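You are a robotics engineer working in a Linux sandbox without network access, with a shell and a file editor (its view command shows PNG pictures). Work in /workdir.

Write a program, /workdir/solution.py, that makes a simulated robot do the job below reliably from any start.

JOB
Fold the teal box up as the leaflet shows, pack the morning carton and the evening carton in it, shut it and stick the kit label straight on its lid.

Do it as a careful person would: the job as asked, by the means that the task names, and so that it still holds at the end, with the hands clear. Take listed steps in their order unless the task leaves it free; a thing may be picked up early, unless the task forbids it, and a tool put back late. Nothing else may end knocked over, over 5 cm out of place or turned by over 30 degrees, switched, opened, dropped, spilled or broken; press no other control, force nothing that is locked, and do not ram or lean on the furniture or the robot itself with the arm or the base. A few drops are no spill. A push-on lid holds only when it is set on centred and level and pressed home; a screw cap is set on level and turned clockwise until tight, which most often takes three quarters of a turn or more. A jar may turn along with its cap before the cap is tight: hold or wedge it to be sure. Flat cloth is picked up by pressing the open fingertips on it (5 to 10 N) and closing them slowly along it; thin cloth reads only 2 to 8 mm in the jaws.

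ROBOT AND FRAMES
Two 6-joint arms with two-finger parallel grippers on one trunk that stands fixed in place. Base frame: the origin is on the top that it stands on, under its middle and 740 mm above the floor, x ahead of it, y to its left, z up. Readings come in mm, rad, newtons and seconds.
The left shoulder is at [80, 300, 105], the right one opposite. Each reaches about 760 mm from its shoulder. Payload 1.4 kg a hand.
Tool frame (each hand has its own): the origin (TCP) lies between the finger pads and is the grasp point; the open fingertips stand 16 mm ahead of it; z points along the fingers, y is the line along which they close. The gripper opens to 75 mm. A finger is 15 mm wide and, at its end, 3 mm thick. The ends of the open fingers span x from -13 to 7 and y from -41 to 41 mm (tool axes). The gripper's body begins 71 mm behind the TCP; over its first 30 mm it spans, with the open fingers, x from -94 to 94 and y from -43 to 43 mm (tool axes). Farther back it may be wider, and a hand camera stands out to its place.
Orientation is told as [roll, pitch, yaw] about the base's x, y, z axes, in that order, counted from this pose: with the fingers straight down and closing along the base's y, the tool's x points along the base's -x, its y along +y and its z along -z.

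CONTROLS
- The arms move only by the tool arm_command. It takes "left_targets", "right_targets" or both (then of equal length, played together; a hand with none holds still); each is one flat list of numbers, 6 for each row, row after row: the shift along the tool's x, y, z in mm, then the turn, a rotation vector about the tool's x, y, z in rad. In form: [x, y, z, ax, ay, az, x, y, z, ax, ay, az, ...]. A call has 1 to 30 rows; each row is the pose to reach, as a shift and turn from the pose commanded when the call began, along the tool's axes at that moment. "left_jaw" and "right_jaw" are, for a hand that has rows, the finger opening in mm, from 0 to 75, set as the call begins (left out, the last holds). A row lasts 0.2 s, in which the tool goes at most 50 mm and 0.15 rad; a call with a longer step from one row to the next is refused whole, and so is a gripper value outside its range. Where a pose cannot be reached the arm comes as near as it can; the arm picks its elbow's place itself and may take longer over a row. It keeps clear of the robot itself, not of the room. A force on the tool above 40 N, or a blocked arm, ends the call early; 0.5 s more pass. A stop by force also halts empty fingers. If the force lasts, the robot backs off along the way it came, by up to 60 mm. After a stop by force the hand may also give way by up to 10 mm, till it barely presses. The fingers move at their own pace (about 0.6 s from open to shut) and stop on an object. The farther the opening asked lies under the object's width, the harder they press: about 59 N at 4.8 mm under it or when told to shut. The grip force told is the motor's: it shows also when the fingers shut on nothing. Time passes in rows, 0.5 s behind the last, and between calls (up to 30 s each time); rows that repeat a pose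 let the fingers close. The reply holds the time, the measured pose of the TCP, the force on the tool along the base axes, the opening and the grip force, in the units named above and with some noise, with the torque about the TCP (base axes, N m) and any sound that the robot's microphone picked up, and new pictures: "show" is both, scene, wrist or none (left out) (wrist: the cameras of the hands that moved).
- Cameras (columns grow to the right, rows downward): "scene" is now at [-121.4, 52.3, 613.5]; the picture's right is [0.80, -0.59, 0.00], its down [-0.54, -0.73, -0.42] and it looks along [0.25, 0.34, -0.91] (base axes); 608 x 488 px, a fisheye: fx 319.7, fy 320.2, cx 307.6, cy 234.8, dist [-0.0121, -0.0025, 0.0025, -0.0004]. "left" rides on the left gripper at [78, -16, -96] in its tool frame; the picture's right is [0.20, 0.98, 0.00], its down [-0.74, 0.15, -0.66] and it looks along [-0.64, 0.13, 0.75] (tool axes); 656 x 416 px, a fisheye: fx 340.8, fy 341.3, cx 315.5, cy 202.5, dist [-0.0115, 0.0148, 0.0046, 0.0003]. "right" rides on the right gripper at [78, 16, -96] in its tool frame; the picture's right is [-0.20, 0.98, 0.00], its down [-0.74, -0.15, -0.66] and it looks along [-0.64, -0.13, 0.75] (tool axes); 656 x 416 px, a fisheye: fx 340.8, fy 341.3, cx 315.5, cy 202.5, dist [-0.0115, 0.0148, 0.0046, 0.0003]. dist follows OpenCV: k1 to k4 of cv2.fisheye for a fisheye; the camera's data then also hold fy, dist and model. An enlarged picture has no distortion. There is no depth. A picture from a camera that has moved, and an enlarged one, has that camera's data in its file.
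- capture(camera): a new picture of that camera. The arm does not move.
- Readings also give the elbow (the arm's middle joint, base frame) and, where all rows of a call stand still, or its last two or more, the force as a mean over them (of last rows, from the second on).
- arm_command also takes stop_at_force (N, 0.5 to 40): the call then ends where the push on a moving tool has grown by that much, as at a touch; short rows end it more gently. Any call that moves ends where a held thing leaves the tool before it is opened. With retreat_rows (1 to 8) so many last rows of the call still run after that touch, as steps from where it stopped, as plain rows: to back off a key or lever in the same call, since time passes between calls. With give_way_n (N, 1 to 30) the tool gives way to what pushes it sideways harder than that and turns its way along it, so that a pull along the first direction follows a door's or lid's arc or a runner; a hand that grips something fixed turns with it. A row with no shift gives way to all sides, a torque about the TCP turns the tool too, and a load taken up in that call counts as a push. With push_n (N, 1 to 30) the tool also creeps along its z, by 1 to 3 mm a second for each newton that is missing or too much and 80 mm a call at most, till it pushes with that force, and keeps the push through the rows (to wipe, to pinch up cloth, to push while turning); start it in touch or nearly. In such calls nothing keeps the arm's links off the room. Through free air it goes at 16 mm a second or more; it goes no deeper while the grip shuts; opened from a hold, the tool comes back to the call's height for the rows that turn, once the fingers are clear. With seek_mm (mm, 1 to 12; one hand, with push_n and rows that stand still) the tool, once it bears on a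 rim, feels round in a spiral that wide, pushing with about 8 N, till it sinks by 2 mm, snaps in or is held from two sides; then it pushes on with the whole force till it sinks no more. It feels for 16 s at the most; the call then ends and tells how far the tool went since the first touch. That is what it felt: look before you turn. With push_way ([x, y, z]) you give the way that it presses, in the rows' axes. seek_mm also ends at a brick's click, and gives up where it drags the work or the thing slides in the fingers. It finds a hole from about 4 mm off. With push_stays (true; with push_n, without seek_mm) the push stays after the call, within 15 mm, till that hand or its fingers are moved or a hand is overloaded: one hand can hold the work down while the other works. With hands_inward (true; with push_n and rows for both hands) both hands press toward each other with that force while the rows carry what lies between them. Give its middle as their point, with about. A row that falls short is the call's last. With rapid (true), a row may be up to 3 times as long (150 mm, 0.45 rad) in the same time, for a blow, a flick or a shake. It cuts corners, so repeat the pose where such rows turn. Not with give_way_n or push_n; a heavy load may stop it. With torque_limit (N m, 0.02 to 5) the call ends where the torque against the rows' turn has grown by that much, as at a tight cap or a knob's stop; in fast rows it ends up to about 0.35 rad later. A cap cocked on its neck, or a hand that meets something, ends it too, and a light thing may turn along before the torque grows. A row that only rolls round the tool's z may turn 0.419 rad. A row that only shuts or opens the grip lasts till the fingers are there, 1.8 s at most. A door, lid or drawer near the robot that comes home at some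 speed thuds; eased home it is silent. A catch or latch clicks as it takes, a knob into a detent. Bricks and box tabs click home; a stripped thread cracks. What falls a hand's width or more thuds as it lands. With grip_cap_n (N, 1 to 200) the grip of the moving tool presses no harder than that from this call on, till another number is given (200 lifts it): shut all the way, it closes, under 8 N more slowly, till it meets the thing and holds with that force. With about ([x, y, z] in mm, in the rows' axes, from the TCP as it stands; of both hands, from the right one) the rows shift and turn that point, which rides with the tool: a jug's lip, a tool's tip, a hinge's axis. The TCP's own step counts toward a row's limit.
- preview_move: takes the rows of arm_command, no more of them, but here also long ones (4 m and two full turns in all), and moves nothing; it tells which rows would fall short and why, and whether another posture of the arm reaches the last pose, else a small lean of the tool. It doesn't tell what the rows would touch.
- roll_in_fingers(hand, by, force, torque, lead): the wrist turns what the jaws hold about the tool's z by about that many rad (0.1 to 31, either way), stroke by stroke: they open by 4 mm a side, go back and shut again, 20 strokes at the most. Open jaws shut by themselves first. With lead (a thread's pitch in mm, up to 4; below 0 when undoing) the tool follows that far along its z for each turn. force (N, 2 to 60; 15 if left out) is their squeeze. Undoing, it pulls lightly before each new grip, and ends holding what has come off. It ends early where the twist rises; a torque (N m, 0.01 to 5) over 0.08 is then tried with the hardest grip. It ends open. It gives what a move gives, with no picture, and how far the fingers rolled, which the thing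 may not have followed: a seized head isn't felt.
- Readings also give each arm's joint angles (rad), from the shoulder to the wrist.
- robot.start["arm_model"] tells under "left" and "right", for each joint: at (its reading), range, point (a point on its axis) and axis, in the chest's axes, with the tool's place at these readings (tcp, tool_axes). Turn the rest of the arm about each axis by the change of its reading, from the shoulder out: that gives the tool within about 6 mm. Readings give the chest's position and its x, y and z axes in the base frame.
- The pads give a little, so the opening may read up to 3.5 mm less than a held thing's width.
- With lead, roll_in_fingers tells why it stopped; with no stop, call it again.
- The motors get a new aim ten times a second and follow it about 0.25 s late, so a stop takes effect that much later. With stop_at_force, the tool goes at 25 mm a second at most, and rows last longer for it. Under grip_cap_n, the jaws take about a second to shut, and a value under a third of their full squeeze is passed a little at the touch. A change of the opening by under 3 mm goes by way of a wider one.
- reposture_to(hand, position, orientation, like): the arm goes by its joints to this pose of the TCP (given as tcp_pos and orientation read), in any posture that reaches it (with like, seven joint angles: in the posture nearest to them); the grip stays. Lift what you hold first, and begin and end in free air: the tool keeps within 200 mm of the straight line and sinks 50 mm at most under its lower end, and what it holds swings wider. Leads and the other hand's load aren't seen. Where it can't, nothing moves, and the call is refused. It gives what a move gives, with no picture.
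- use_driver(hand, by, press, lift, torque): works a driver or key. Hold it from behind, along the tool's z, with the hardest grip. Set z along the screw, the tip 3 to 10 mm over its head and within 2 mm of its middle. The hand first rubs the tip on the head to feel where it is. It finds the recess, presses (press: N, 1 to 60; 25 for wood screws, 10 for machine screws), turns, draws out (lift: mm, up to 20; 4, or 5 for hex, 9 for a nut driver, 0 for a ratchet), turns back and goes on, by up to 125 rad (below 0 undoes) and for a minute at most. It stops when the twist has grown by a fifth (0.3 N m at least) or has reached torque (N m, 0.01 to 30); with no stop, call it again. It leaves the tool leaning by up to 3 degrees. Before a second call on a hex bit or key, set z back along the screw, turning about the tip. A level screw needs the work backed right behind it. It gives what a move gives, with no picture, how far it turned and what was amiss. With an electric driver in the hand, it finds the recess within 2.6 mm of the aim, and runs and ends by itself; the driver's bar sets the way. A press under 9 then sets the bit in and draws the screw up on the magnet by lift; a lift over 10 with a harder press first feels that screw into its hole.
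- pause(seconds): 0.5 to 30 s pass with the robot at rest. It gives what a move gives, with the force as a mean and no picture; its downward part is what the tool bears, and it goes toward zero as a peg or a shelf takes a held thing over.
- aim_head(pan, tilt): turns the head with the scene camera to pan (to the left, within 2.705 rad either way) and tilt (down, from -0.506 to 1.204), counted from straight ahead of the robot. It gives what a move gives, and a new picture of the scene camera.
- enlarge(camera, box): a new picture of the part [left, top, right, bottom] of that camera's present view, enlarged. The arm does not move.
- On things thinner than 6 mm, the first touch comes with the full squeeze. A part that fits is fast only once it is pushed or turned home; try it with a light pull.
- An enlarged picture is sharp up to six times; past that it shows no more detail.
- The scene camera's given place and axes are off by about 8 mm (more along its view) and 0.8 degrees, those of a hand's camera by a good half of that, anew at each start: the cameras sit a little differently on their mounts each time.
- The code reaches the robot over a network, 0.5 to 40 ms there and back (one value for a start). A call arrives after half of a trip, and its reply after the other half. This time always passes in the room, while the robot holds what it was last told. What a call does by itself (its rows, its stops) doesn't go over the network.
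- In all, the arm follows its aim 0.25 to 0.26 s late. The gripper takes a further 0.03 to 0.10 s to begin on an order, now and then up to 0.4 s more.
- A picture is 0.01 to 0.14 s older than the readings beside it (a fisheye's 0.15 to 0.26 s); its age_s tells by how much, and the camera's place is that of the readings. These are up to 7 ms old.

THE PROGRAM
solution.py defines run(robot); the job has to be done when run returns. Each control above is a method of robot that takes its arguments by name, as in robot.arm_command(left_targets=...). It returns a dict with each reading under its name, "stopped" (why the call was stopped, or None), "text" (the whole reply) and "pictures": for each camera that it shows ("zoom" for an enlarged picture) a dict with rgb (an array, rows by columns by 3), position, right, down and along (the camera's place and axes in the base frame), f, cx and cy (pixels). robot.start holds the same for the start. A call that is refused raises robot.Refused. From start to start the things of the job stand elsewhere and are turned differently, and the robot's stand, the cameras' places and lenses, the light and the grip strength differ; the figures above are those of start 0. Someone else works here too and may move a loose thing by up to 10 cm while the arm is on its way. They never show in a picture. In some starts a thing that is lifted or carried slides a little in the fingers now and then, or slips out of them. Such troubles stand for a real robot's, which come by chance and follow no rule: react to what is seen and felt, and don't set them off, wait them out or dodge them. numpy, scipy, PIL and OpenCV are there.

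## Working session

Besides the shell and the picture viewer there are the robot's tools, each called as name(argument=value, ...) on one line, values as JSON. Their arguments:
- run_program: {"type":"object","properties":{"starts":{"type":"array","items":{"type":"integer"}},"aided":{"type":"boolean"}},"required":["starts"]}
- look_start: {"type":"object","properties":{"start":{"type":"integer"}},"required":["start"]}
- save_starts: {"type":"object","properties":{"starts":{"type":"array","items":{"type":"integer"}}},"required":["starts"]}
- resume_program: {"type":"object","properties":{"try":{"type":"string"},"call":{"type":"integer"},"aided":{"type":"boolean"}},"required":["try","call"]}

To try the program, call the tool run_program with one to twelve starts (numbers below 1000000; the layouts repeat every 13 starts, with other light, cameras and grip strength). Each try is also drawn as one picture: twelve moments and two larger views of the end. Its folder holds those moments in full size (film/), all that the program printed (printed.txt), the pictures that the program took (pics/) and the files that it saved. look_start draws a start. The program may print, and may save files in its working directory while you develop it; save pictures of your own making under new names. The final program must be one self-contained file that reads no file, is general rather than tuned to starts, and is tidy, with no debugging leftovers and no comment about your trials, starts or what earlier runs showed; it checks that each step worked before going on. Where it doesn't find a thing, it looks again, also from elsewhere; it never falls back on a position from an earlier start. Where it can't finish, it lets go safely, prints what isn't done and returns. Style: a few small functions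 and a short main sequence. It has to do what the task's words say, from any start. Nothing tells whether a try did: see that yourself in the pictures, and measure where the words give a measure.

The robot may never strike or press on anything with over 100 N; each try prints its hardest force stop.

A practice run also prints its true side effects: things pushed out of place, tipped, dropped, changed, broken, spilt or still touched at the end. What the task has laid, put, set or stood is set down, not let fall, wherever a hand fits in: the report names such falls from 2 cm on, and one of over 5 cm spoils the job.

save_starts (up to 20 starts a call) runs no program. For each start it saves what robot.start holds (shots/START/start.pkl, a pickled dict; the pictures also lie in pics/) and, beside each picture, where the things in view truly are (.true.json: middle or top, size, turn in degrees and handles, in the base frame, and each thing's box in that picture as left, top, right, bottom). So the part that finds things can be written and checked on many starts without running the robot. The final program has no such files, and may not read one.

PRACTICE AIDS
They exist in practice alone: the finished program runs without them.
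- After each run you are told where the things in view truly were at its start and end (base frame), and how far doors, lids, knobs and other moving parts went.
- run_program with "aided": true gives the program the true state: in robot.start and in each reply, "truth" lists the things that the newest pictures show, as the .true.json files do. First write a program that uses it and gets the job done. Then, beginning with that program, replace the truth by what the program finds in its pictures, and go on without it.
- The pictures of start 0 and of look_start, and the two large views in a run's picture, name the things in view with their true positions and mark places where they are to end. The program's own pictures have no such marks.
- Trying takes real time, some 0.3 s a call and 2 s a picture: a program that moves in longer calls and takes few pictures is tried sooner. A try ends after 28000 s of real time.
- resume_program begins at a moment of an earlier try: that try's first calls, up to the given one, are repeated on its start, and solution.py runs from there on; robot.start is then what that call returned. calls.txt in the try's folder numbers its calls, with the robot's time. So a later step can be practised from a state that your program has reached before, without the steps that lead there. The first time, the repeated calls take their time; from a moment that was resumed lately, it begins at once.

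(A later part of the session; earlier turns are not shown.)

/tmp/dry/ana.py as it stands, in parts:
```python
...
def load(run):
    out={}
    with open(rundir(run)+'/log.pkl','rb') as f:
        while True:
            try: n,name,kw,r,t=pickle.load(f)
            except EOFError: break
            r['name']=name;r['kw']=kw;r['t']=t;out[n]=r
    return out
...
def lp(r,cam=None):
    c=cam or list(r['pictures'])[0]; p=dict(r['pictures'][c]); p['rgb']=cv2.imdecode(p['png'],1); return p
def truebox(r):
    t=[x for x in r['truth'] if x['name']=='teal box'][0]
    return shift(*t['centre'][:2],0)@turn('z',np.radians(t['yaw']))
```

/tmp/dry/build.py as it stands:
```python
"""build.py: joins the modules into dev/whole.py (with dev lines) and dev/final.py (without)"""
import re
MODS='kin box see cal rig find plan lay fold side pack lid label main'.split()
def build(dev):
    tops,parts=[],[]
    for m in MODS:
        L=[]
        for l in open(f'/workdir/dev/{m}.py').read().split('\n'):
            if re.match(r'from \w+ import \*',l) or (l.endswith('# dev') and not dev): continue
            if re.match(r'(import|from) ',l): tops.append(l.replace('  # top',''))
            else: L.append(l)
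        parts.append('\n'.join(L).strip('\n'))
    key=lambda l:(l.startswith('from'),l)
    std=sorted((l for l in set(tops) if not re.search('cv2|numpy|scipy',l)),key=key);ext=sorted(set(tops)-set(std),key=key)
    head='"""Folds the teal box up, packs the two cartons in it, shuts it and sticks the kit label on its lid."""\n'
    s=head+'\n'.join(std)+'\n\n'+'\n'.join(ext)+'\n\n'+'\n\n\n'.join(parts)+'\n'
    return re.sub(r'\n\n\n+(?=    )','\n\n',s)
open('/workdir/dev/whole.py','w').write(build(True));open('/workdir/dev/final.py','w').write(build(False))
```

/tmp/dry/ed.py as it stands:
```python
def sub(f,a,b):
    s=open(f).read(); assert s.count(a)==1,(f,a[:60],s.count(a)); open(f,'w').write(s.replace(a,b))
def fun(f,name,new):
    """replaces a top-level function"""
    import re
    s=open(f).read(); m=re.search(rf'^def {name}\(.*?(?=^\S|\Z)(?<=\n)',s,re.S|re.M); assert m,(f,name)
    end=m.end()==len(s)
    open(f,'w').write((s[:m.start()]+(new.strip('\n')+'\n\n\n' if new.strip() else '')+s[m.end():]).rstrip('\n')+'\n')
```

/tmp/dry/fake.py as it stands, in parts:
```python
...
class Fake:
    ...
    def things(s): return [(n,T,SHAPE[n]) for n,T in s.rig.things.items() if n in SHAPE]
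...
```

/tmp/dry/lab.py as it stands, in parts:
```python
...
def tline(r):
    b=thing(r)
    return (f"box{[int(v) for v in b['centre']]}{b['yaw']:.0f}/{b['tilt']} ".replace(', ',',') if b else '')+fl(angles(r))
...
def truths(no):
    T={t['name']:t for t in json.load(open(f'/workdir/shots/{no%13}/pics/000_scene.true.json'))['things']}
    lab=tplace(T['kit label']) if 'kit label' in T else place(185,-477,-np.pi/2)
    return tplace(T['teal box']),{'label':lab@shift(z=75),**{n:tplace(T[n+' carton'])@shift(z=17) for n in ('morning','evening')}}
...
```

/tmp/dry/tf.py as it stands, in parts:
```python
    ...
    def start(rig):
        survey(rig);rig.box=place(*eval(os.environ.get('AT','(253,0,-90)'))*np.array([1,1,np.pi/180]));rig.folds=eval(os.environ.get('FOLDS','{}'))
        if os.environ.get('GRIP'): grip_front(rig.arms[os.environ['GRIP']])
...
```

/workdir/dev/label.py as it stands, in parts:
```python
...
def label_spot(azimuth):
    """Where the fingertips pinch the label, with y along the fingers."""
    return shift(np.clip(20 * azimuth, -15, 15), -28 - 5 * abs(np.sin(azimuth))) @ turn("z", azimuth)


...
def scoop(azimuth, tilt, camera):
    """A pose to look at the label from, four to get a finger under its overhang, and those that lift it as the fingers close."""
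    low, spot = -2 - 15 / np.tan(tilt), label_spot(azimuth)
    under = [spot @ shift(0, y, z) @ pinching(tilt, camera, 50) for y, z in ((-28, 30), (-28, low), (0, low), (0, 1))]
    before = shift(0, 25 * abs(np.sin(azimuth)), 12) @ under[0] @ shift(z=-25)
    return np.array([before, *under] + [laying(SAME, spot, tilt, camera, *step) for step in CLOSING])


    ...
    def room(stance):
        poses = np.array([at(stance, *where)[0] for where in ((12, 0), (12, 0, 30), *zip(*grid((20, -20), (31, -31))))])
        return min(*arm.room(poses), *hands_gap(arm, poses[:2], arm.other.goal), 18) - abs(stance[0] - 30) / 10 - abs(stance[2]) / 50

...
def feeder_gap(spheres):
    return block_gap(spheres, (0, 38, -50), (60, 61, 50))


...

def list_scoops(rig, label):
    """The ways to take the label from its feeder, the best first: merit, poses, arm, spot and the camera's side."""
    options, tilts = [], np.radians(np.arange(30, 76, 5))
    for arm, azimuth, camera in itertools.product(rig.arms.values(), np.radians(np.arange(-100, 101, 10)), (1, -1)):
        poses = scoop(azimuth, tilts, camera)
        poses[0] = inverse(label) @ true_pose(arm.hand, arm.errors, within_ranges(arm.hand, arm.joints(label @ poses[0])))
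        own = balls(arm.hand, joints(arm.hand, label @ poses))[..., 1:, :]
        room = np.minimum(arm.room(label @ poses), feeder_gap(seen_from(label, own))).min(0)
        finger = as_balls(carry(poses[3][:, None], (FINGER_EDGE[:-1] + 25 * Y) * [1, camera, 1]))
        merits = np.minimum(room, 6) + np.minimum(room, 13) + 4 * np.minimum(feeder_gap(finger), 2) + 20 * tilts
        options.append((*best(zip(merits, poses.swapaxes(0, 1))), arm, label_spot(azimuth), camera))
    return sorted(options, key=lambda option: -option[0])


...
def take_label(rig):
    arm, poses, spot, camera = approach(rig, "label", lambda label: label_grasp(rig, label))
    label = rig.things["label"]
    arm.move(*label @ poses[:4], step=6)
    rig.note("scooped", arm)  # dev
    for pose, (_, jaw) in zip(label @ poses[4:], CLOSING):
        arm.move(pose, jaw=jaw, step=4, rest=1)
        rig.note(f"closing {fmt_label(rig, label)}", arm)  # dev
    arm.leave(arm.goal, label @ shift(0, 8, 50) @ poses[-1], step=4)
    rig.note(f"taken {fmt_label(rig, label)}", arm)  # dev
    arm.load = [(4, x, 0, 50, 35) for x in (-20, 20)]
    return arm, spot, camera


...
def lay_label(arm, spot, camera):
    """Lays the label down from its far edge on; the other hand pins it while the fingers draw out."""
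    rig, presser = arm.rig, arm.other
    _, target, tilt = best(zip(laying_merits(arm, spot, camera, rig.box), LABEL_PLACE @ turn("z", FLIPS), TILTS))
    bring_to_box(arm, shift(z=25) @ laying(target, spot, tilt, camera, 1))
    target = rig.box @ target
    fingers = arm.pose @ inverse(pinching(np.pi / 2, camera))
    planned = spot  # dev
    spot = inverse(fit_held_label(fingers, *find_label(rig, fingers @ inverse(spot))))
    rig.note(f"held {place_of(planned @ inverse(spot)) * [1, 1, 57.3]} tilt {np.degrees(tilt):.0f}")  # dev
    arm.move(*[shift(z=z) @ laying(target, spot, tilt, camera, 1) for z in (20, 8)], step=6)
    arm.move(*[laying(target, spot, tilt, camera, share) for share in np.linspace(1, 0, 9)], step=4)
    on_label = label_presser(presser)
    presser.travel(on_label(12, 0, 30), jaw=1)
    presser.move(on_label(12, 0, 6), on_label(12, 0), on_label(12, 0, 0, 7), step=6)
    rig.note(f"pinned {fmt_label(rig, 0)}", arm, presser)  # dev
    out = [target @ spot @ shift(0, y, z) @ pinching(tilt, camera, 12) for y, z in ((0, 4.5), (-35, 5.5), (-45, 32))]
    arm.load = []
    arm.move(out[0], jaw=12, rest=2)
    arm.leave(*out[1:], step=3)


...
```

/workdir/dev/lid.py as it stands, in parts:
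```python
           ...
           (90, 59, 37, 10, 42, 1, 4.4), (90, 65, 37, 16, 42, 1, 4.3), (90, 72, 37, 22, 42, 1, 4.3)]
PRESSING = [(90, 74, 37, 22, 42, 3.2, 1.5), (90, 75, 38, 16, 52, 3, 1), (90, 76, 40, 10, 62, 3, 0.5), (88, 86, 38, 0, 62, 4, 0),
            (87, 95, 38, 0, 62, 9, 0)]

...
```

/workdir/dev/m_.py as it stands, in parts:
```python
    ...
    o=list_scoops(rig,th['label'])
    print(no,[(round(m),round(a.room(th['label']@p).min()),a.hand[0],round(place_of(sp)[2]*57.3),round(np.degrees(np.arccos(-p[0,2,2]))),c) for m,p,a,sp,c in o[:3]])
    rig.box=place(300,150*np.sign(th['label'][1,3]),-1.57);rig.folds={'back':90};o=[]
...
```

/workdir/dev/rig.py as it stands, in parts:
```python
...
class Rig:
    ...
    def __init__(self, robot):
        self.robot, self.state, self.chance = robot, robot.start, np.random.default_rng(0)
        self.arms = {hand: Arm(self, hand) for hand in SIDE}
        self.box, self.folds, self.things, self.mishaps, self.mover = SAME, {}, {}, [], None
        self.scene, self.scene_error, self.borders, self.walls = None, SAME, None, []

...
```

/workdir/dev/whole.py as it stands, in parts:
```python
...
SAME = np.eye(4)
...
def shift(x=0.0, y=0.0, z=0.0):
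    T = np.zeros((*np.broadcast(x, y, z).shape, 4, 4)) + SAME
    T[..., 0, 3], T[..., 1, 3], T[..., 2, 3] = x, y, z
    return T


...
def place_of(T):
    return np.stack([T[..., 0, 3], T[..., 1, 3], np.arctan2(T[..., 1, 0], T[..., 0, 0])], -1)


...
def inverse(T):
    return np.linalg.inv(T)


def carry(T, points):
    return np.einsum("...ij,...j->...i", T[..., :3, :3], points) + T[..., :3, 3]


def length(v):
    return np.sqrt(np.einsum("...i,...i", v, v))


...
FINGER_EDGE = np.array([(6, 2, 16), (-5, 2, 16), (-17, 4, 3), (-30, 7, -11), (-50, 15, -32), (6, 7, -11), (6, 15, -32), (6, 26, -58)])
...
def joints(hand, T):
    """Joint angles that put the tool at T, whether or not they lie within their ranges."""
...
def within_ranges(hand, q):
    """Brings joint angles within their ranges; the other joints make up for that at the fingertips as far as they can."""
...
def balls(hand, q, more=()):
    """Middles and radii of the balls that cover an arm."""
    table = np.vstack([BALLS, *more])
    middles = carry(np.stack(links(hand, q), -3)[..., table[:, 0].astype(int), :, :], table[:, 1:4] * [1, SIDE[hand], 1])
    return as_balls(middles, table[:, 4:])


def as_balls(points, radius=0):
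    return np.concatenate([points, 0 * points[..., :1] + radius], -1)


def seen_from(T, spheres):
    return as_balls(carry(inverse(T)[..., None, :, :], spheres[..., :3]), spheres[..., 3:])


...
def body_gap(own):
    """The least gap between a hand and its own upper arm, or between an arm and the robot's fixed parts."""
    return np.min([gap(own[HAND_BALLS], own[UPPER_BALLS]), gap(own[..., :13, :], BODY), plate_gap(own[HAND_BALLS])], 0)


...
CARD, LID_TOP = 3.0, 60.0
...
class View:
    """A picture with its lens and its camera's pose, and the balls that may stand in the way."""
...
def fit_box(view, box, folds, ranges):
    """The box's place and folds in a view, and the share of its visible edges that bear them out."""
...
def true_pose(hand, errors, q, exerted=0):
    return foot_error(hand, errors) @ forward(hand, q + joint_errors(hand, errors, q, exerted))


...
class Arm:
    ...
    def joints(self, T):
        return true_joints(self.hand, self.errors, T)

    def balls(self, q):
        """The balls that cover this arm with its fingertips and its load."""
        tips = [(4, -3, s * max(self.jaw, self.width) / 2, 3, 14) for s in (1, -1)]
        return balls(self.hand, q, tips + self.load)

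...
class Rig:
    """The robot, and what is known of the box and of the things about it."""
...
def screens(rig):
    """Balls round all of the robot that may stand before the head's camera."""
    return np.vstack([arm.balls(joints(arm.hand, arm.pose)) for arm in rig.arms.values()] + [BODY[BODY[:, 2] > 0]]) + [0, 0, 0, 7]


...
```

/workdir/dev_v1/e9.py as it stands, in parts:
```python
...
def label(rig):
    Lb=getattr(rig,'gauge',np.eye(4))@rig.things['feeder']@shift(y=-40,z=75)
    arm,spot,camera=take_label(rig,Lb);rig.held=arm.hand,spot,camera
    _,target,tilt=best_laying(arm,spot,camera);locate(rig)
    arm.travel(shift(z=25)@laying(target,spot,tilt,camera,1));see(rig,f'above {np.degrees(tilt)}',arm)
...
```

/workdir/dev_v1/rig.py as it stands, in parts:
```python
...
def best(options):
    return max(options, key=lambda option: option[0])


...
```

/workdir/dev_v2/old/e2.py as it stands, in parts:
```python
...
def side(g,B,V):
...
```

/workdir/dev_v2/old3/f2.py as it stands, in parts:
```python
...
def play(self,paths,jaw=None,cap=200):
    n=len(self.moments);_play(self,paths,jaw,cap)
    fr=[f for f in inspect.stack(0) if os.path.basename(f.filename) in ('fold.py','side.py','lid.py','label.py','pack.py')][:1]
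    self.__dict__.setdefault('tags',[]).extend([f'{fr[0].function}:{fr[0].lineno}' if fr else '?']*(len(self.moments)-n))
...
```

```bash
cd /workdir/dev; cut -c1-200 ../runs/081_start62/out.txt | sed 's/box\[[^ ]* //; s/[lr][WIT][0-9]* //g; s/ [BF][89][0-9]//g; s/\.0\b//g' | tail -n +14; cat /tmp/dry/all*.txt | cut -c1-170
```

```text
[459] lid [ 48  17 -14  56] x[1.1 1.4] l:(13 -11.9 117.6) e(1 -3.1 0.8) F(0.2 -0.1 -0.5) w56  lid43 tuck55
TROUBLE test ['shut_lid', 'lead']
[460] then l:(9.1 -38.2 128) e(1.3 -3 1.2) F(0.1 -0.2 -0.6) w56 r:(80.6 -8.3 66.7) e(-4.7 0.8 3) F(0.1 -0.1 -12.1) w0.4  lid42 tuck55
[465] located q0.92 B(267.9 -113.9 -47.9) err(0.1 0.4 -0.5)/91 lid21/22 lW98/100 rW50/95 
[468] lid probes [ 9 12 15 18 21 24 27 30 33 36 39 42 45 48 51 54 57 60 63] l:(153.6 -10.6 114) e(3.5 -0.6 -1) F(-1.1 0.1 -0.8) w75  lid22 
[469] >> shut_lid left -9  
[470] located q0.81 B(267.7 -113.9 -48) err(-0.1 0.3 -0.6)/91 
[473] rim held r:(82.5 -8.4 66.3) e(-1.9 1.1 2.6) F(-0.7 -0 -12.7) w0.4  lid22 tuck56
[476] lid [30 16 -5 75] x[0. 0.] l:(13.4 6.6 129.9) e(1.4 -1.2 -2.3) F(-0.1 -1.1 -0.5) w75  lid32 tuck56
[477] lid [39 17 -9 75] x[0.2 0.4] l:(13.4 -1.9 123.7) e(1.4 -0.8 -1.5) F(0.1 -1.3 -0.6) w75  lid40 tuck56
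[478] lid [ 48  17 -14  75] x[0.4 0.7] l:(13.6 -6.5 114.3) e(1.6 2.3 -2.6) F(0.1 -1.8 -0.9) w75  lid46 tuck56
[479] lid [ 48  17 -14  75] x[0.2 1.1] l:(13.9 -7.1 114.2) e(1.9 1.7 -2.6) F(0 -1.8 -0.5) w75  lid47 tuck56
[480] located q0.78 B(267.7 -113.5 -47.4) err(-0.4 0.5 -0)/91 lid46/47 
[481] lid [ 48  17 -14  56] x[0.1 1.5] l:(12.7 -13.8 116.7) e(0.7 -5 -0.1) F(-0.1 -0.8 -0.1) w55.9  lid47 tuck55
[482] lid [ 48  17 -14  56] x[0.8 1.7] l:(12.7 -14.3 116.8) e(0.7 -5.5 -0.1) F(-0 -0.1 -0.1) w56.5  lid46 tuck55
[483] lid [ 48  17 -14  56] x[1.6 1.9] l:(11.6 -10.1 119.2) e(-0.4 -1.3 2.4) F(0.1 -0 -0.5) w56.3  lid44 tuck55
[484] lid [48 18 -8 42] x[1.7 1.5] l:(11 -10.6 120.4) e(-1 -2.5 4.2) F(-0.2 0.5 -1.2) w42  lid42 tuck62
[485] lid [48 18 -8 42] x[1.9 1. ] l:(9.7 -9.2 119.8) e(-2.3 -1.1 3.6) F(0 0.5 -1.5) w42  lid43 tuck64
[486] lid [48 18 -8 42] x[2.  0.5] l:(10 -9.4 118.6) e(-2 -1.4 2.5) F(-0 0.6 -1.7) w42  lid43 tuck65
[487] lid [50 27  2 42] x[2.1 0.1] l:(8 -5 113) e(-4 -2 4.8) F(0.7 3.1 -2.5) w42.3  lid47 tuck86
[488] lid [50 27  2 42] x[ 2.2 -0.7] l:(7.7 -5.4 112.1) e(-4.3 -2.3 3.8) F(0.7 3.2 -3.1) w42.3  lid48 tuck88
[489] lid [50 27  2 42] x[ 2.4 -1.3] l:(7.5 -5.2 111.1) e(-4.5 -2.1 2.9) F(0.9 3.4 -3.4) w42.3  lid48 tuck89
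[490] lid [53 37  5 42] x[ 2.6 -1.7] l:(8 1.8 96.2) e(-4 -0.7 -3.1) F(2.2 5.1 -2.2) w42.4  lid60 tuck115
[491] lid [59 37 10 42] x[ 2.7 -1.3] l:(9.5 3 91.4) e(-2.5 4.3 -2.6) F(2.2 4.6 -1.3) w42.4  lid67 tuck115
[492] lid [59 37 10 42] x[ 2.2 -0.9] l:(10.1 3.6 90.9) e(-1.9 4.9 -3.1) F(2 4.1 -0.9) w42.2  lid67 tuck115
[493] lid [59 37 10 42] x[ 1.6 -0.5] l:(10.4 3.8 90.9) e(-1.6 5.1 -3) F(1.7 3.5 -0.6) w42.2  lid67 tuck114
[494] lid [65 37 16 42] x[ 1. -0.] l:(10.9 1.5 88.9) e(-1.1 6 0.6) F(1.5 3.1 -1) w42.2  lid69 tuck114
[495] lid [65 37 16 42] x[ 0.3 -0.2] l:(11 1.6 88) e(-1 6.2 -0.2) F(0.6 2.4 -1.7) w42.7  lid70 tuck113
[496] lid [65 37 16 42] x[-0.5 -0.1] l:(11.2 1.9 88.3) e(-0.8 6.4 0) F(0.4 1.7 -1.9) w42.7  lid70 tuck113
[497] lid [72 37 22 42] x[-1.3 -0. ] l:(10.9 -0.8 83.8) e(-1.1 6.7 2.5) F(0.1 1.2 -2) w41.8  lid75 tuck112
[498] lid [72 37 22 42] x[-2.2 -0.4] l:(11.2 -1.5 83.6) e(-0.8 6 2.4) F(-0.2 0.6 -2.8) w41.7  lid76 tuck111
[499] lid [72 37 22 42] x[-2.9 -0.7] l:(11.3 -2.3 83.8) e(-0.7 5.2 2.5) F(-0.5 0.1 -3.5) w42.2  lid76 tuck111
[500] lid [74 37 22 42] x[0. 0.] l:(11.5 -3.6 81.4) e(-0.5 4.6 2.2) F(-0.3 0.2 -4.4) w42.2  lid79 tuck109
[501] lid [75 38 16 52] x[0. 0.] l:(14.6 -1.3 75.1) e(2.6 6.3 -2.8) F(-0.2 -0.5 -3.1) w52.3  lid83 tuck89
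[502] lid [76 40 10 62] x[0. 0.] l:(15.5 4.1 75.3) e(3.5 10 -1.1) F(-0.4 -1.4 -3.1) w62.5  lid82 tuck89
[503] lid [86 38  0 62] x[0. 0.] l:(15.6 1.8 64.3) e(3.6 9.2 -4.1) F(-0.7 -1.5 -4.5) w62.5  lid94 tuck83
[504] lid [95 38  0 62] x[0. 0.] l:(14 1.5 64.4) e(2 8.4 4.6) F(-1.4 -0.9 -10.1) w62.3  lid96 tuck82
[510] located q0.70 B(263.3 -115.6 -45.1) err(0.9 0.2 -0.7)/84 
=== call 511 t=1223 real=259 shut_box
[514] lid probes [] l:(152.5 -11.2 112.8) e(2.4 -1.3 -2.2) F(-1.4 0.1 -2) w75.1  lid96 tuck82
=== call 516 t=1232 real=266 place_label
[516] grasp 44 14 left [ 15.  -32.9 100. ] 30  
[519] hand sees label 80.77 [-1.  3.  0.]  
[520] scooped l:(323.9 381 89.7) e(-0.9 -0.1 1.2) F(-0.4 -0.1 -1.3) w50  lid96 tuck82
[521] closing [([265, 369, 91], 127, 13)] l:(327.3 380.6 97.6) e(-0.7 -0.4 -0.5) F(0.6 0.1 0.9) w40.2  lid96 tuck82
[522] closing [([278, 356, 75], 109, 0)] l:(329.6 381.7 104.3) e(0.2 0.7 -0.4) F(0.2 0 0.5) w30.3  lid96 tuck82
[523] closing [([278, 356, 75], 109, 0)] l:(328.5 381.2 112) e(-0.1 0.2 1.2) F(0.4 0.1 0.7) w21.1  lid96 tuck82
[524] closing [([278, 356, 75], 109, 0)] l:(325.5 380.8 115.8) e(-0.1 -0.3 -0.1) F(0.6 0.1 1.1) w13.1  lid96 tuck82
[525] closing [([278, 356, 75], 109, 0)] l:(328.2 380.4 115.5) e(-0.4 -0.6 1.4) F(0.6 0.3 1.1) w6  lid96 tuck82
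[526] closing [([278, 356, 75], 109, 0)] l:(331.5 379.2 113.4) e(0.3 -1.7 0.7) F(0.1 0.2 0.4) w0  lid96 tuck82
[527] taken [([278, 356, 75], 109, 0)] l:(332 372.5 162.5) e(-0.5 -0.5 -0.2) F(0.8 0.2 1.4) w0  lid96 tuck82
[528] located q0.68 B(263.5 -115.6 -45.1) err(1 0.3 -0.7)/84 
[530] located q0.68 B(263.4 -115.5 -45.1) err(0.9 0.2 -0.8)/84 
[531] label 0.07 None  
TROUBLE the label is lost ['lay_label', 'find_label']
[531] then l:(-12.6 33.1 107.6) e(-1.4 -0.5 -3.9) F(2.2 0.3 1.6) w0 r:(235.9 -143.4 207.2) e(-2.1 -2.2 -1.5) F(0 0.2 0.2) w0.4  lid96 tuck82
[533] located q0.69 B(263.5 -115.6 -45.1) err(1 0.3 -0.7)/84 
[533] grasp 44 14 left [ 15.  -32.9 100. ] 30  
[536] hand sees label 60.58 [-21.7   1.1 -18. ]  
[536] grasp 37 -5 right [ -15.   -32.9 -100. ] 75  
[540] hand sees label 90.57 [-4.  1. -1.]  
[541] scooped r:(-287.3 366.5 102.7) e(1.9 1.7 2.5) F(-0.2 -0.1 0.3) w49.8  lid96
[542] closing [([278, 356, 75], 109, 0)] r:(-285.8 365.3 94.9) e(2.4 1.3 -5.3) F(0 -0.6 -0.3) w40.1  lid96
[543] closing [([278, 356, 75], 109, 0)] r:(-285.4 364 94.9) e(1.9 0.6 -2.9) F(-0.5 0.3 0.1) w30.1  lid96
[544] closing [([278, 356, 75], 109, 0)] r:(-284.8 362.4 87.9) e(1.8 -0.4 -7.9) F(-0.2 -0.2 -0.2) w20.7  lid96
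[545] closing [([278, 356, 75], 109, 0)] r:(-285.1 361.5 88.5) e(1 -1 -5.9) F(-0.3 0.3 0.1) w12.8  lid96
[546] closing [([278, 356, 75], 109, 0)] r:(-285.1 360.9 85.3) e(0.3 -1 -5.6) F(-0.1 0.1 -0.3) w5.7  lid96
[547] closing [([278, 356, 75], 109, 0)] r:(-284.3 359.5 80.2) e(0.5 -1.9 -7.8) F(-0 -0 -0.2) w0.2  lid96
[548] taken [([278, 356, 75], 109, 0)] r:(-286.8 355.4 128.4) e(1.8 1.1 -9.7) F(-0.5 0.2 0.2) w0.2  lid96
[549] located q0.79 B(263.4 -115.6 -45.1) err(1 0.2 -0.7)/84 
[551] located q0.68 B(263.5 -115.6 -45.1) err(1 0.3 -0.7)/84 
[552] label 0.06 None  
TROUBLE the label is lost ['lay_label', 'find_label']
[552] then l:(304.4 400.5 211) e(-1.5 0 2.3) F(0.1 0.3 -0.8) w50.5 r:(15.8 34.7 125.1) e(0.3 -1 -1.1) F(-0.4 0 -0.5) w0.2  lid96 tuck82
```

```bash
cd /workdir/dev; grep -E "^\[(510|528|549)\]" ../runs/081_start62/out.txt | cut -c1-100; cat > t_.py <<'E'
from lab import *
class R: pass
for no in (0,3,4,5,6,7,10,11,12):
    R.start=pickle.load(open(f'/workdir/shots/{no}/start.pkl','rb'));rig=Rig(R);rig.box,th=truths(no);lab=th['label'];a=rig.arms['left' if lab[1,3]>0 else 'right'];t=np.arange(30,76,5);o=''
    for first in (0,1,2):
        opts=[]
        for az in range(-100,101,10):
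            for c in (1,-1):
                p=scoop(np.radians(az),np.radians(t),c);own=balls(a.hand,joints(a.hand,lab@p))[...,1:,:]
                r=np.minimum(a.room(lab@p),feeder_gap(seen_from(lab,own)))[first:].min(0)
                f=feeder_gap(as_balls(carry(p[3][:,None],(FINGER_EDGE[:-1]+25*Y)*[1,c,1])))
                ok=(r>11)&(f>1)
                if ok.any(): opts.append((int(t[ok].max()),az,c))
        o+=str(sorted(opts)[::-1][:2])+' | '
    print(no,o)
E
python3 t_.py; cat > s_.py <<'E'
from ana import *
import lab,pickle,glob
from lab import *
d=pickle.load(open(glob.glob('saves/62_107[23]*.pkl')[0],'rb'))
for run,n in (('81_62',528),('81_62',510),('79_62',497),('79_62',535)):
    L=load(run);m=max(k for k in L if k<n and 'left_tcp_pos' in L[k])
    class R: start=L[m]
    rig=Rig(R)
    for h,a in d['arms'].items(): rig.arms[h].errors=a['errors']
    v=View(lp(L[n]),d['scene_error'],screens(rig));T=d['gauge']@truebox(L[m]);print(tline(L[m]))
    for ranges in ({},{'back':(66,110)},{'back':(66,110),'lid':(0,110)}):
        b,f,s=fit_box(v,T,{**d['folds'],'back':90,'lid':91,'tuck':90},ranges);print('  ',list(ranges),place_of(inverse(T)@b)*[1,1,57.3],round(s,2),round(f['back'],1),round(f['lid'],1))
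E
python3 s_.py
```

```text
[510] located q0.70 B(263.3 -115.6 -45.1) err(0.9 0.2 -0.7) B85/84 
[528] located q0.68 B(263.5 -115.6 -45.1) err(1.0 0.3 -0.7) B85/84 
[549] located q0.79 B(263.4 -115.6 -45.1) err(1.0 0.2 -0.7) B85/84 
0 [(55, -40, -1), (50, -30, -1)] | [(65, 0, -1), (55, 10, -1)] | [(65, 10, -1), (65, 0, -1)] | 
3 [(40, -70, -1), (40, -90, -1)] | [(50, -60, -1), (40, -50, -1)] | [(65, -60, -1), (50, -50, -1)] | 
4 [(55, -10, -1), (50, 10, -1)] | [(55, -10, -1), (50, 30, -1)] | [(60, 30, -1), (55, -10, -1)] | 
5 [(50, -80, -1), (45, -90, -1)] | [(60, -70, -1), (55, -80, -1)] | [(70, -70, -1), (60, -60, -1)] | 
6 [(45, 20, -1), (45, 10, -1)] | [(45, 40, -1), (45, 30, -1)] | [(60, 40, -1), (45, 50, -1)] | 
7 [(60, -90, -1), (45, -80, -1)] | [(75, -90, -1), (65, -80, -1)] | [(75, -90, -1), (70, -80, -1)] | 
10 [] | [(40, 90, 1), (30, 80, 1)] | [(55, 90, 1), (40, 80, 1)] | 
11 [(45, -10, -1), (40, -20, -1)] | [(55, 0, -1), (50, -10, -1)] | [(60, 0, -1), (55, 10, -1)] | 
12 [(50, -90, -1), (30, -80, -1)] | [(65, -90, -1), (55, -80, -1)] | [(70, -90, -1), (65, -80, -1)] | 
box[262,-112,2]-44/0 B84 F83 lid96 rI96 rT83 rW95 tuck82
   [] [ 1.   0.3 -0.7] 0.68 85.0 90.9
   ['back'] [ 1.   0.3 -0.7] 0.69 84.9 91.0
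   ['back', 'lid'] [ 1.   0.3 -0.7] 0.68 84.9 91.2
box[262,-112,2]-44/0 B84 F83 lT87 lid96 rI96 rW95 tuck82
   [] [ 0.9  0.2 -0.8] 0.7 85.0 90.9
   ['back'] [ 0.9  0.2 -0.8] 0.7 84.9 91.0
   ['back', 'lid'] [ 0.9  0.2 -0.8] 0.7 84.9 91.3
box[270,-105,2]-50/0 B88 F83 lid92 rI96 rT83 rW95 tuck86
   [] [ 0.5  0.4 -0.5] 0.74 89.1 91.0
   ['back'] [ 0.5  0.4 -0.5] 0.74 89.1 91.0
   ['back', 'lid'] [ 0.5  0.4 -0.5] 0.74 89.1 90.7
box[270,-107,2]-50/0 B91 F83 lid91 rI96 rT83 rW95 tuck88
   [] [ 0.4  0.2 -0.5] 0.71 91.9 91.0
   ['back'] [ 0.4  0.2 -0.5] 0.71 91.9 91.0
   ['back', 'lid'] [ 0.4  0.2 -0.5] 0.71 91.9 91.0
```

```bash
cd /workdir/dev; cat > e_.py <<'E'
from ed import *
sub('label.py','((-28, 30), (-28, low)','((-28, 16), (-28, low)')
sub('label.py','abs(np.sin(azimuth)), 12) @ under[0]','abs(np.sin(azimuth)), 24) @ under[0]')
fun('label.py','list_scoops','''
def feeder_under(rig, label):
    """The pose that the label had on its feeder, if it has only been shifted on it since."""
    return rig.feeder if length((rig.feeder - label)[:3, 3]) < 40 else label


def list_scoops(rig, label):
    """The ways to take the label from its feeder, the best first: merit, poses, arm, spot and the camera's side."""
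    options, tilts, feeder = [], np.radians(np.arange(30, 76, 5)), feeder_under(rig, label)
    for arm, azimuth, camera in itertools.product(rig.arms.values(), np.radians(np.arange(-110, 111, 10)), (1, -1)):
        poses = label @ scoop(azimuth, tilts, camera)
        poses[0] = true_pose(arm.hand, arm.errors, looking := within_ranges(arm.hand, arm.joints(poses[0])))
        own = balls(arm.hand, joints(arm.hand, poses))[..., 1:, :]
        room = np.min([body_gap(balls(arm.hand, looking)), *arm.room(poses[1:]), *feeder_gap(seen_from(feeder, own))], 0)
        finger = feeder_gap(seen_from(feeder, as_balls(carry(poses[3][:, None], (FINGER_EDGE[:-1] + 25 * Y) * [1, camera, 1]))))
        # Steep fingers push the label away rather than lift it, and an arm is inexact far over on the other side.
        against = 70 * np.maximum(0.77 - tilts, 0) + max(arm.side * label[1, 3] - 220, 0) / 4
        merits = np.minimum(room, 6) + np.minimum(room, 13) + 4 * np.minimum(finger, 2) + 20 * tilts - against
        options.append((*best(zip(merits, inverse(label) @ poses.swapaxes(0, 1))), arm, label_spot(azimuth), camera))
    return sorted(options, key=lambda option: -option[0])
''')
sub('label.py','''    label = rig.things["label"]
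''','''    label = rig.things["label"]
    rig.feeder = feeder_under(rig, label)
''')
sub('rig.py','self.scene, self.scene_error, self.borders, self.walls = None, SAME, None, []','self.scene, self.scene_error, self.borders, self.walls, self.feeder = None, SAME, None, [], SAME')
sub('label.py','    target = rig.box @ target\n','    target = rig.box @ shift(y=LID_TOP * np.cos(np.radians(rig.folds["back"]))) @ target\n')
sub('lid.py','''(88, 86, 38, 0, 62, 4, 0),
            (87, 95, 38, 0, 62, 9, 0)]''','''(89, 85, 38, 0, 62, 4, 0),
            (89, 93, 38, 0, 62, 9, -1)]''')
E
python3 e_.py; python3 build.py; sed -i 's/a.room(th\[.label.\]@p).min()/a.room(th["label"]@p[1:]).min()/; s/-p\[0,2,2\]/-p[1,2,2]/' m_.py; python3 m_.py | grep -v "room"; sh use.sh "" 2 9e9; cat /tmp/dry/all*.txt | cut -c1-170
```

```text
0 [(49, 12, 'l', 0, 65, -1), (46, 13, 'l', -40, 55, -1), (46, 22, 'l', 10, 55, -1)]
1 [(53, 65, 'r', -90, 75, -1), (53, 68, 'r', -80, 75, -1), (53, 70, 'r', -70, 75, -1)]
2 [(53, 65, 'r', -90, 75, -1), (53, 46, 'r', -80, 75, -1), (53, 33, 'r', -70, 75, -1)]
3 [(46, 18, 'l', -60, 55, -1), (43, 19, 'l', -50, 45, -1), (40, 10, 'l', -70, 45, -1)]
4 [(46, 14, 'r', -10, 55, -1), (46, 14, 'r', 30, 55, -1), (44, 18, 'r', 0, 50, -1)]
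5 [(48, 27, 'l', -70, 60, -1), (46, 14, 'l', -60, 55, -1), (44, 16, 'l', -80, 50, -1)]
6 [(44, 18, 'r', 40, 50, -1), (43, 21, 'r', 0, 45, -1), (43, 21, 'r', 10, 45, -1)]
7 [(53, 31, 'l', -90, 75, -1), (50, 24, 'l', -80, 65, -1), (46, 15, 'l', -70, 55, -1)]
8 [(53, 39, 'l', 90, 75, 1), (53, 65, 'r', -90, 75, -1), (53, 68, 'r', -80, 75, -1)]
9 [(53, 65, 'r', -90, 75, -1), (53, 68, 'r', -80, 75, -1), (53, 70, 'r', -70, 75, -1)]
10 [(43, 22, 'l', 90, 45, 1), (37, 17, 'l', 100, 60, 1), (31, 8, 'l', 80, 40, 1)]
11 [(48, 13, 'r', 0, 60, -1), (44, 16, 'r', 10, 50, -1), (43, 13, 'r', -30, 45, -1)]
12 [(51, 14, 'l', -90, 70, -1), (46, 23, 'l', -80, 55, -1), (43, 15, 'l', -70, 45, -1)]
```

resume_program(try="078_start62", call=440, aided=true)

```text
start 62: the program ran to its end; ended at 1332 s after 152 calls; force stops 0; side effects: none; picture: runs/082_start62/film.png
truly, at the start (base frame, mm): teal box middle [262.0, -20.0, 2.0], turned 93.0 degrees; morning carton middle [205.0, -449.0, 9.0], turned 78.0 degrees; teal box inside top [258.0, -20.0, 3.0], turned 93.0 degrees; evening carton middle [261.0, -321.0, 9.0], turned 141.0 degrees; kit label middle [266.0, 375.0, 75.0], turned 127.0 degrees; label feeder middle [234.0, 351.0, 38.0], turned 127.0 degrees; teal box left inner wall middle [273.0, -202.0, 2.0], turned to -0.0 degrees (shut 90.0, open 0.0); teal box left wall top middle [271.0, -170.0, 2.0], turned to -0.0 degrees (shut 90.0, open 0.0); teal box left front ear middle [348.0, -122.0, 2.0], turned to -0.0 degrees (shut 90.0, open 0.0); teal box right inner wall middle [251.0, 163.0, 2.0], turned to -0.0 degrees (shut 90.0, open 0.0); teal box left outer wall middle [269.0, -138.0, 2.0], turned to -0.0 degrees (shut 90.0, open 0.0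); teal box right front ear middle [335.0, 92.0, 2.0], turned to -0.0 degrees (shut 90.0, open 0.0); teal box right wall top middle [253.0, 131.0, 2.0], turned to -0.0 degrees (shut 90.0, open 0.0); teal box right outer wall middle [255.0, 98.0, 2.0], turned to -0.0 degrees (shut 90.0, open 0.0); teal box left back ear middle [189.0, -132.0, 2.0], turned to 0.0 degrees (shut 90.0, open 0.0); teal box front wall middle [342.0, -15.0, 2.0], turned to 0.0 degrees (shut 90.0, open 0.0)
truly, at the end (base frame, mm): teal box middle [294.0, -82.0, 2.0], turned -51.0 degrees; morning carton middle [297.0, -83.0, 12.0], turned -51.0 degrees; evening carton middle [294.0, -81.0, 29.0], turned -51.0 degrees; kit label middle [266.0, 375.0, 75.0], turned 127.0 degrees; label feeder middle [234.0, 351.0, 38.0], turned 127.0 degrees; teal box right wall top middle [347.0, -149.0, 61.0], turned to 83.6 degrees (shut 90.0, open 0.0); teal box right lid wing middle [343.0, -139.0, 74.0], turned to 94.7 degrees (shut 90.0, open 0.0); teal box right front ear middle [322.0, -169.0, 32.0], turned to 89.4 degrees (shut 90.0, open 0.0); teal box tuck flap middle [256.0, -113.0, 125.0], turned to 27.7 degrees (shut 90.0, open 0.0); teal box right outer wall middle [350.0, -151.0, 31.0], turned to 89.5 degrees (shut 90.0, open 0.0); teal box right inner wall middle [345.0, -146.0, 33.0], turned to 95.7 degrees (shut 90.0, open 0.0); teal box right back ear middle [372.0, -129.0, 31.0], turned to 89.4 degrees (shut 90.0, open 0.0); teal box front wall middle [251.0, -117.0, 31.0], turned to 83.0 degrees (shut 90.0, open 0.0); teal box lid middle [306.0, -72.0, 91.0], turned to 56.9 degrees (shut 90.0, open 0.0); teal box back wall middle [336.0, -49.0, 31.0], turned to 86.0 degrees (shut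 90.0, open 0.0); teal box left lid wing middle [250.0, -23.0, 74.0], turned to 99.5 degrees (shut 90.0, open 0.0)
truly, parts that move: teal box left inner wall turns from 90 (shut) to 0 (open) degrees: -0 at the start, -0 to 92.4 on the way, 92.4 at the end; teal box left wall top turns from 90 (shut) to 0 (open) degrees: -0 at the start, -0 to 87.1 on the way, 86.9 at the end; teal box left front ear turns from 90 (shut) to 0 (open) degrees: -0 at the start, -0 to 89.7 on the way, 89.5 at the end; teal box right inner wall turns from 90 (shut) to 0 (open) degrees: -0 at the start, -0 to 97.3 on the way, 95.7 at the end; teal box left outer wall turns from 90 (shut) to 0 (open) degrees: -0 at the start, -0 to 89.5 on the way, 89.5 at the end; teal box right front ear turns from 90 (shut) to 0 (open) degrees: -0 at the start, -0 to 91.1 on the way, 89.4 at the end; teal box right wall top turns from 90 (shut) to 0 (open) degrees: -0 at the start, -0 to 83.6 on the way, 83.6 at the end; teal box right outer wall turns from 90 (shut) to 0 (open) degrees: -0 at the start, -0 to 90.4 on the way, 89.5 at the end
```

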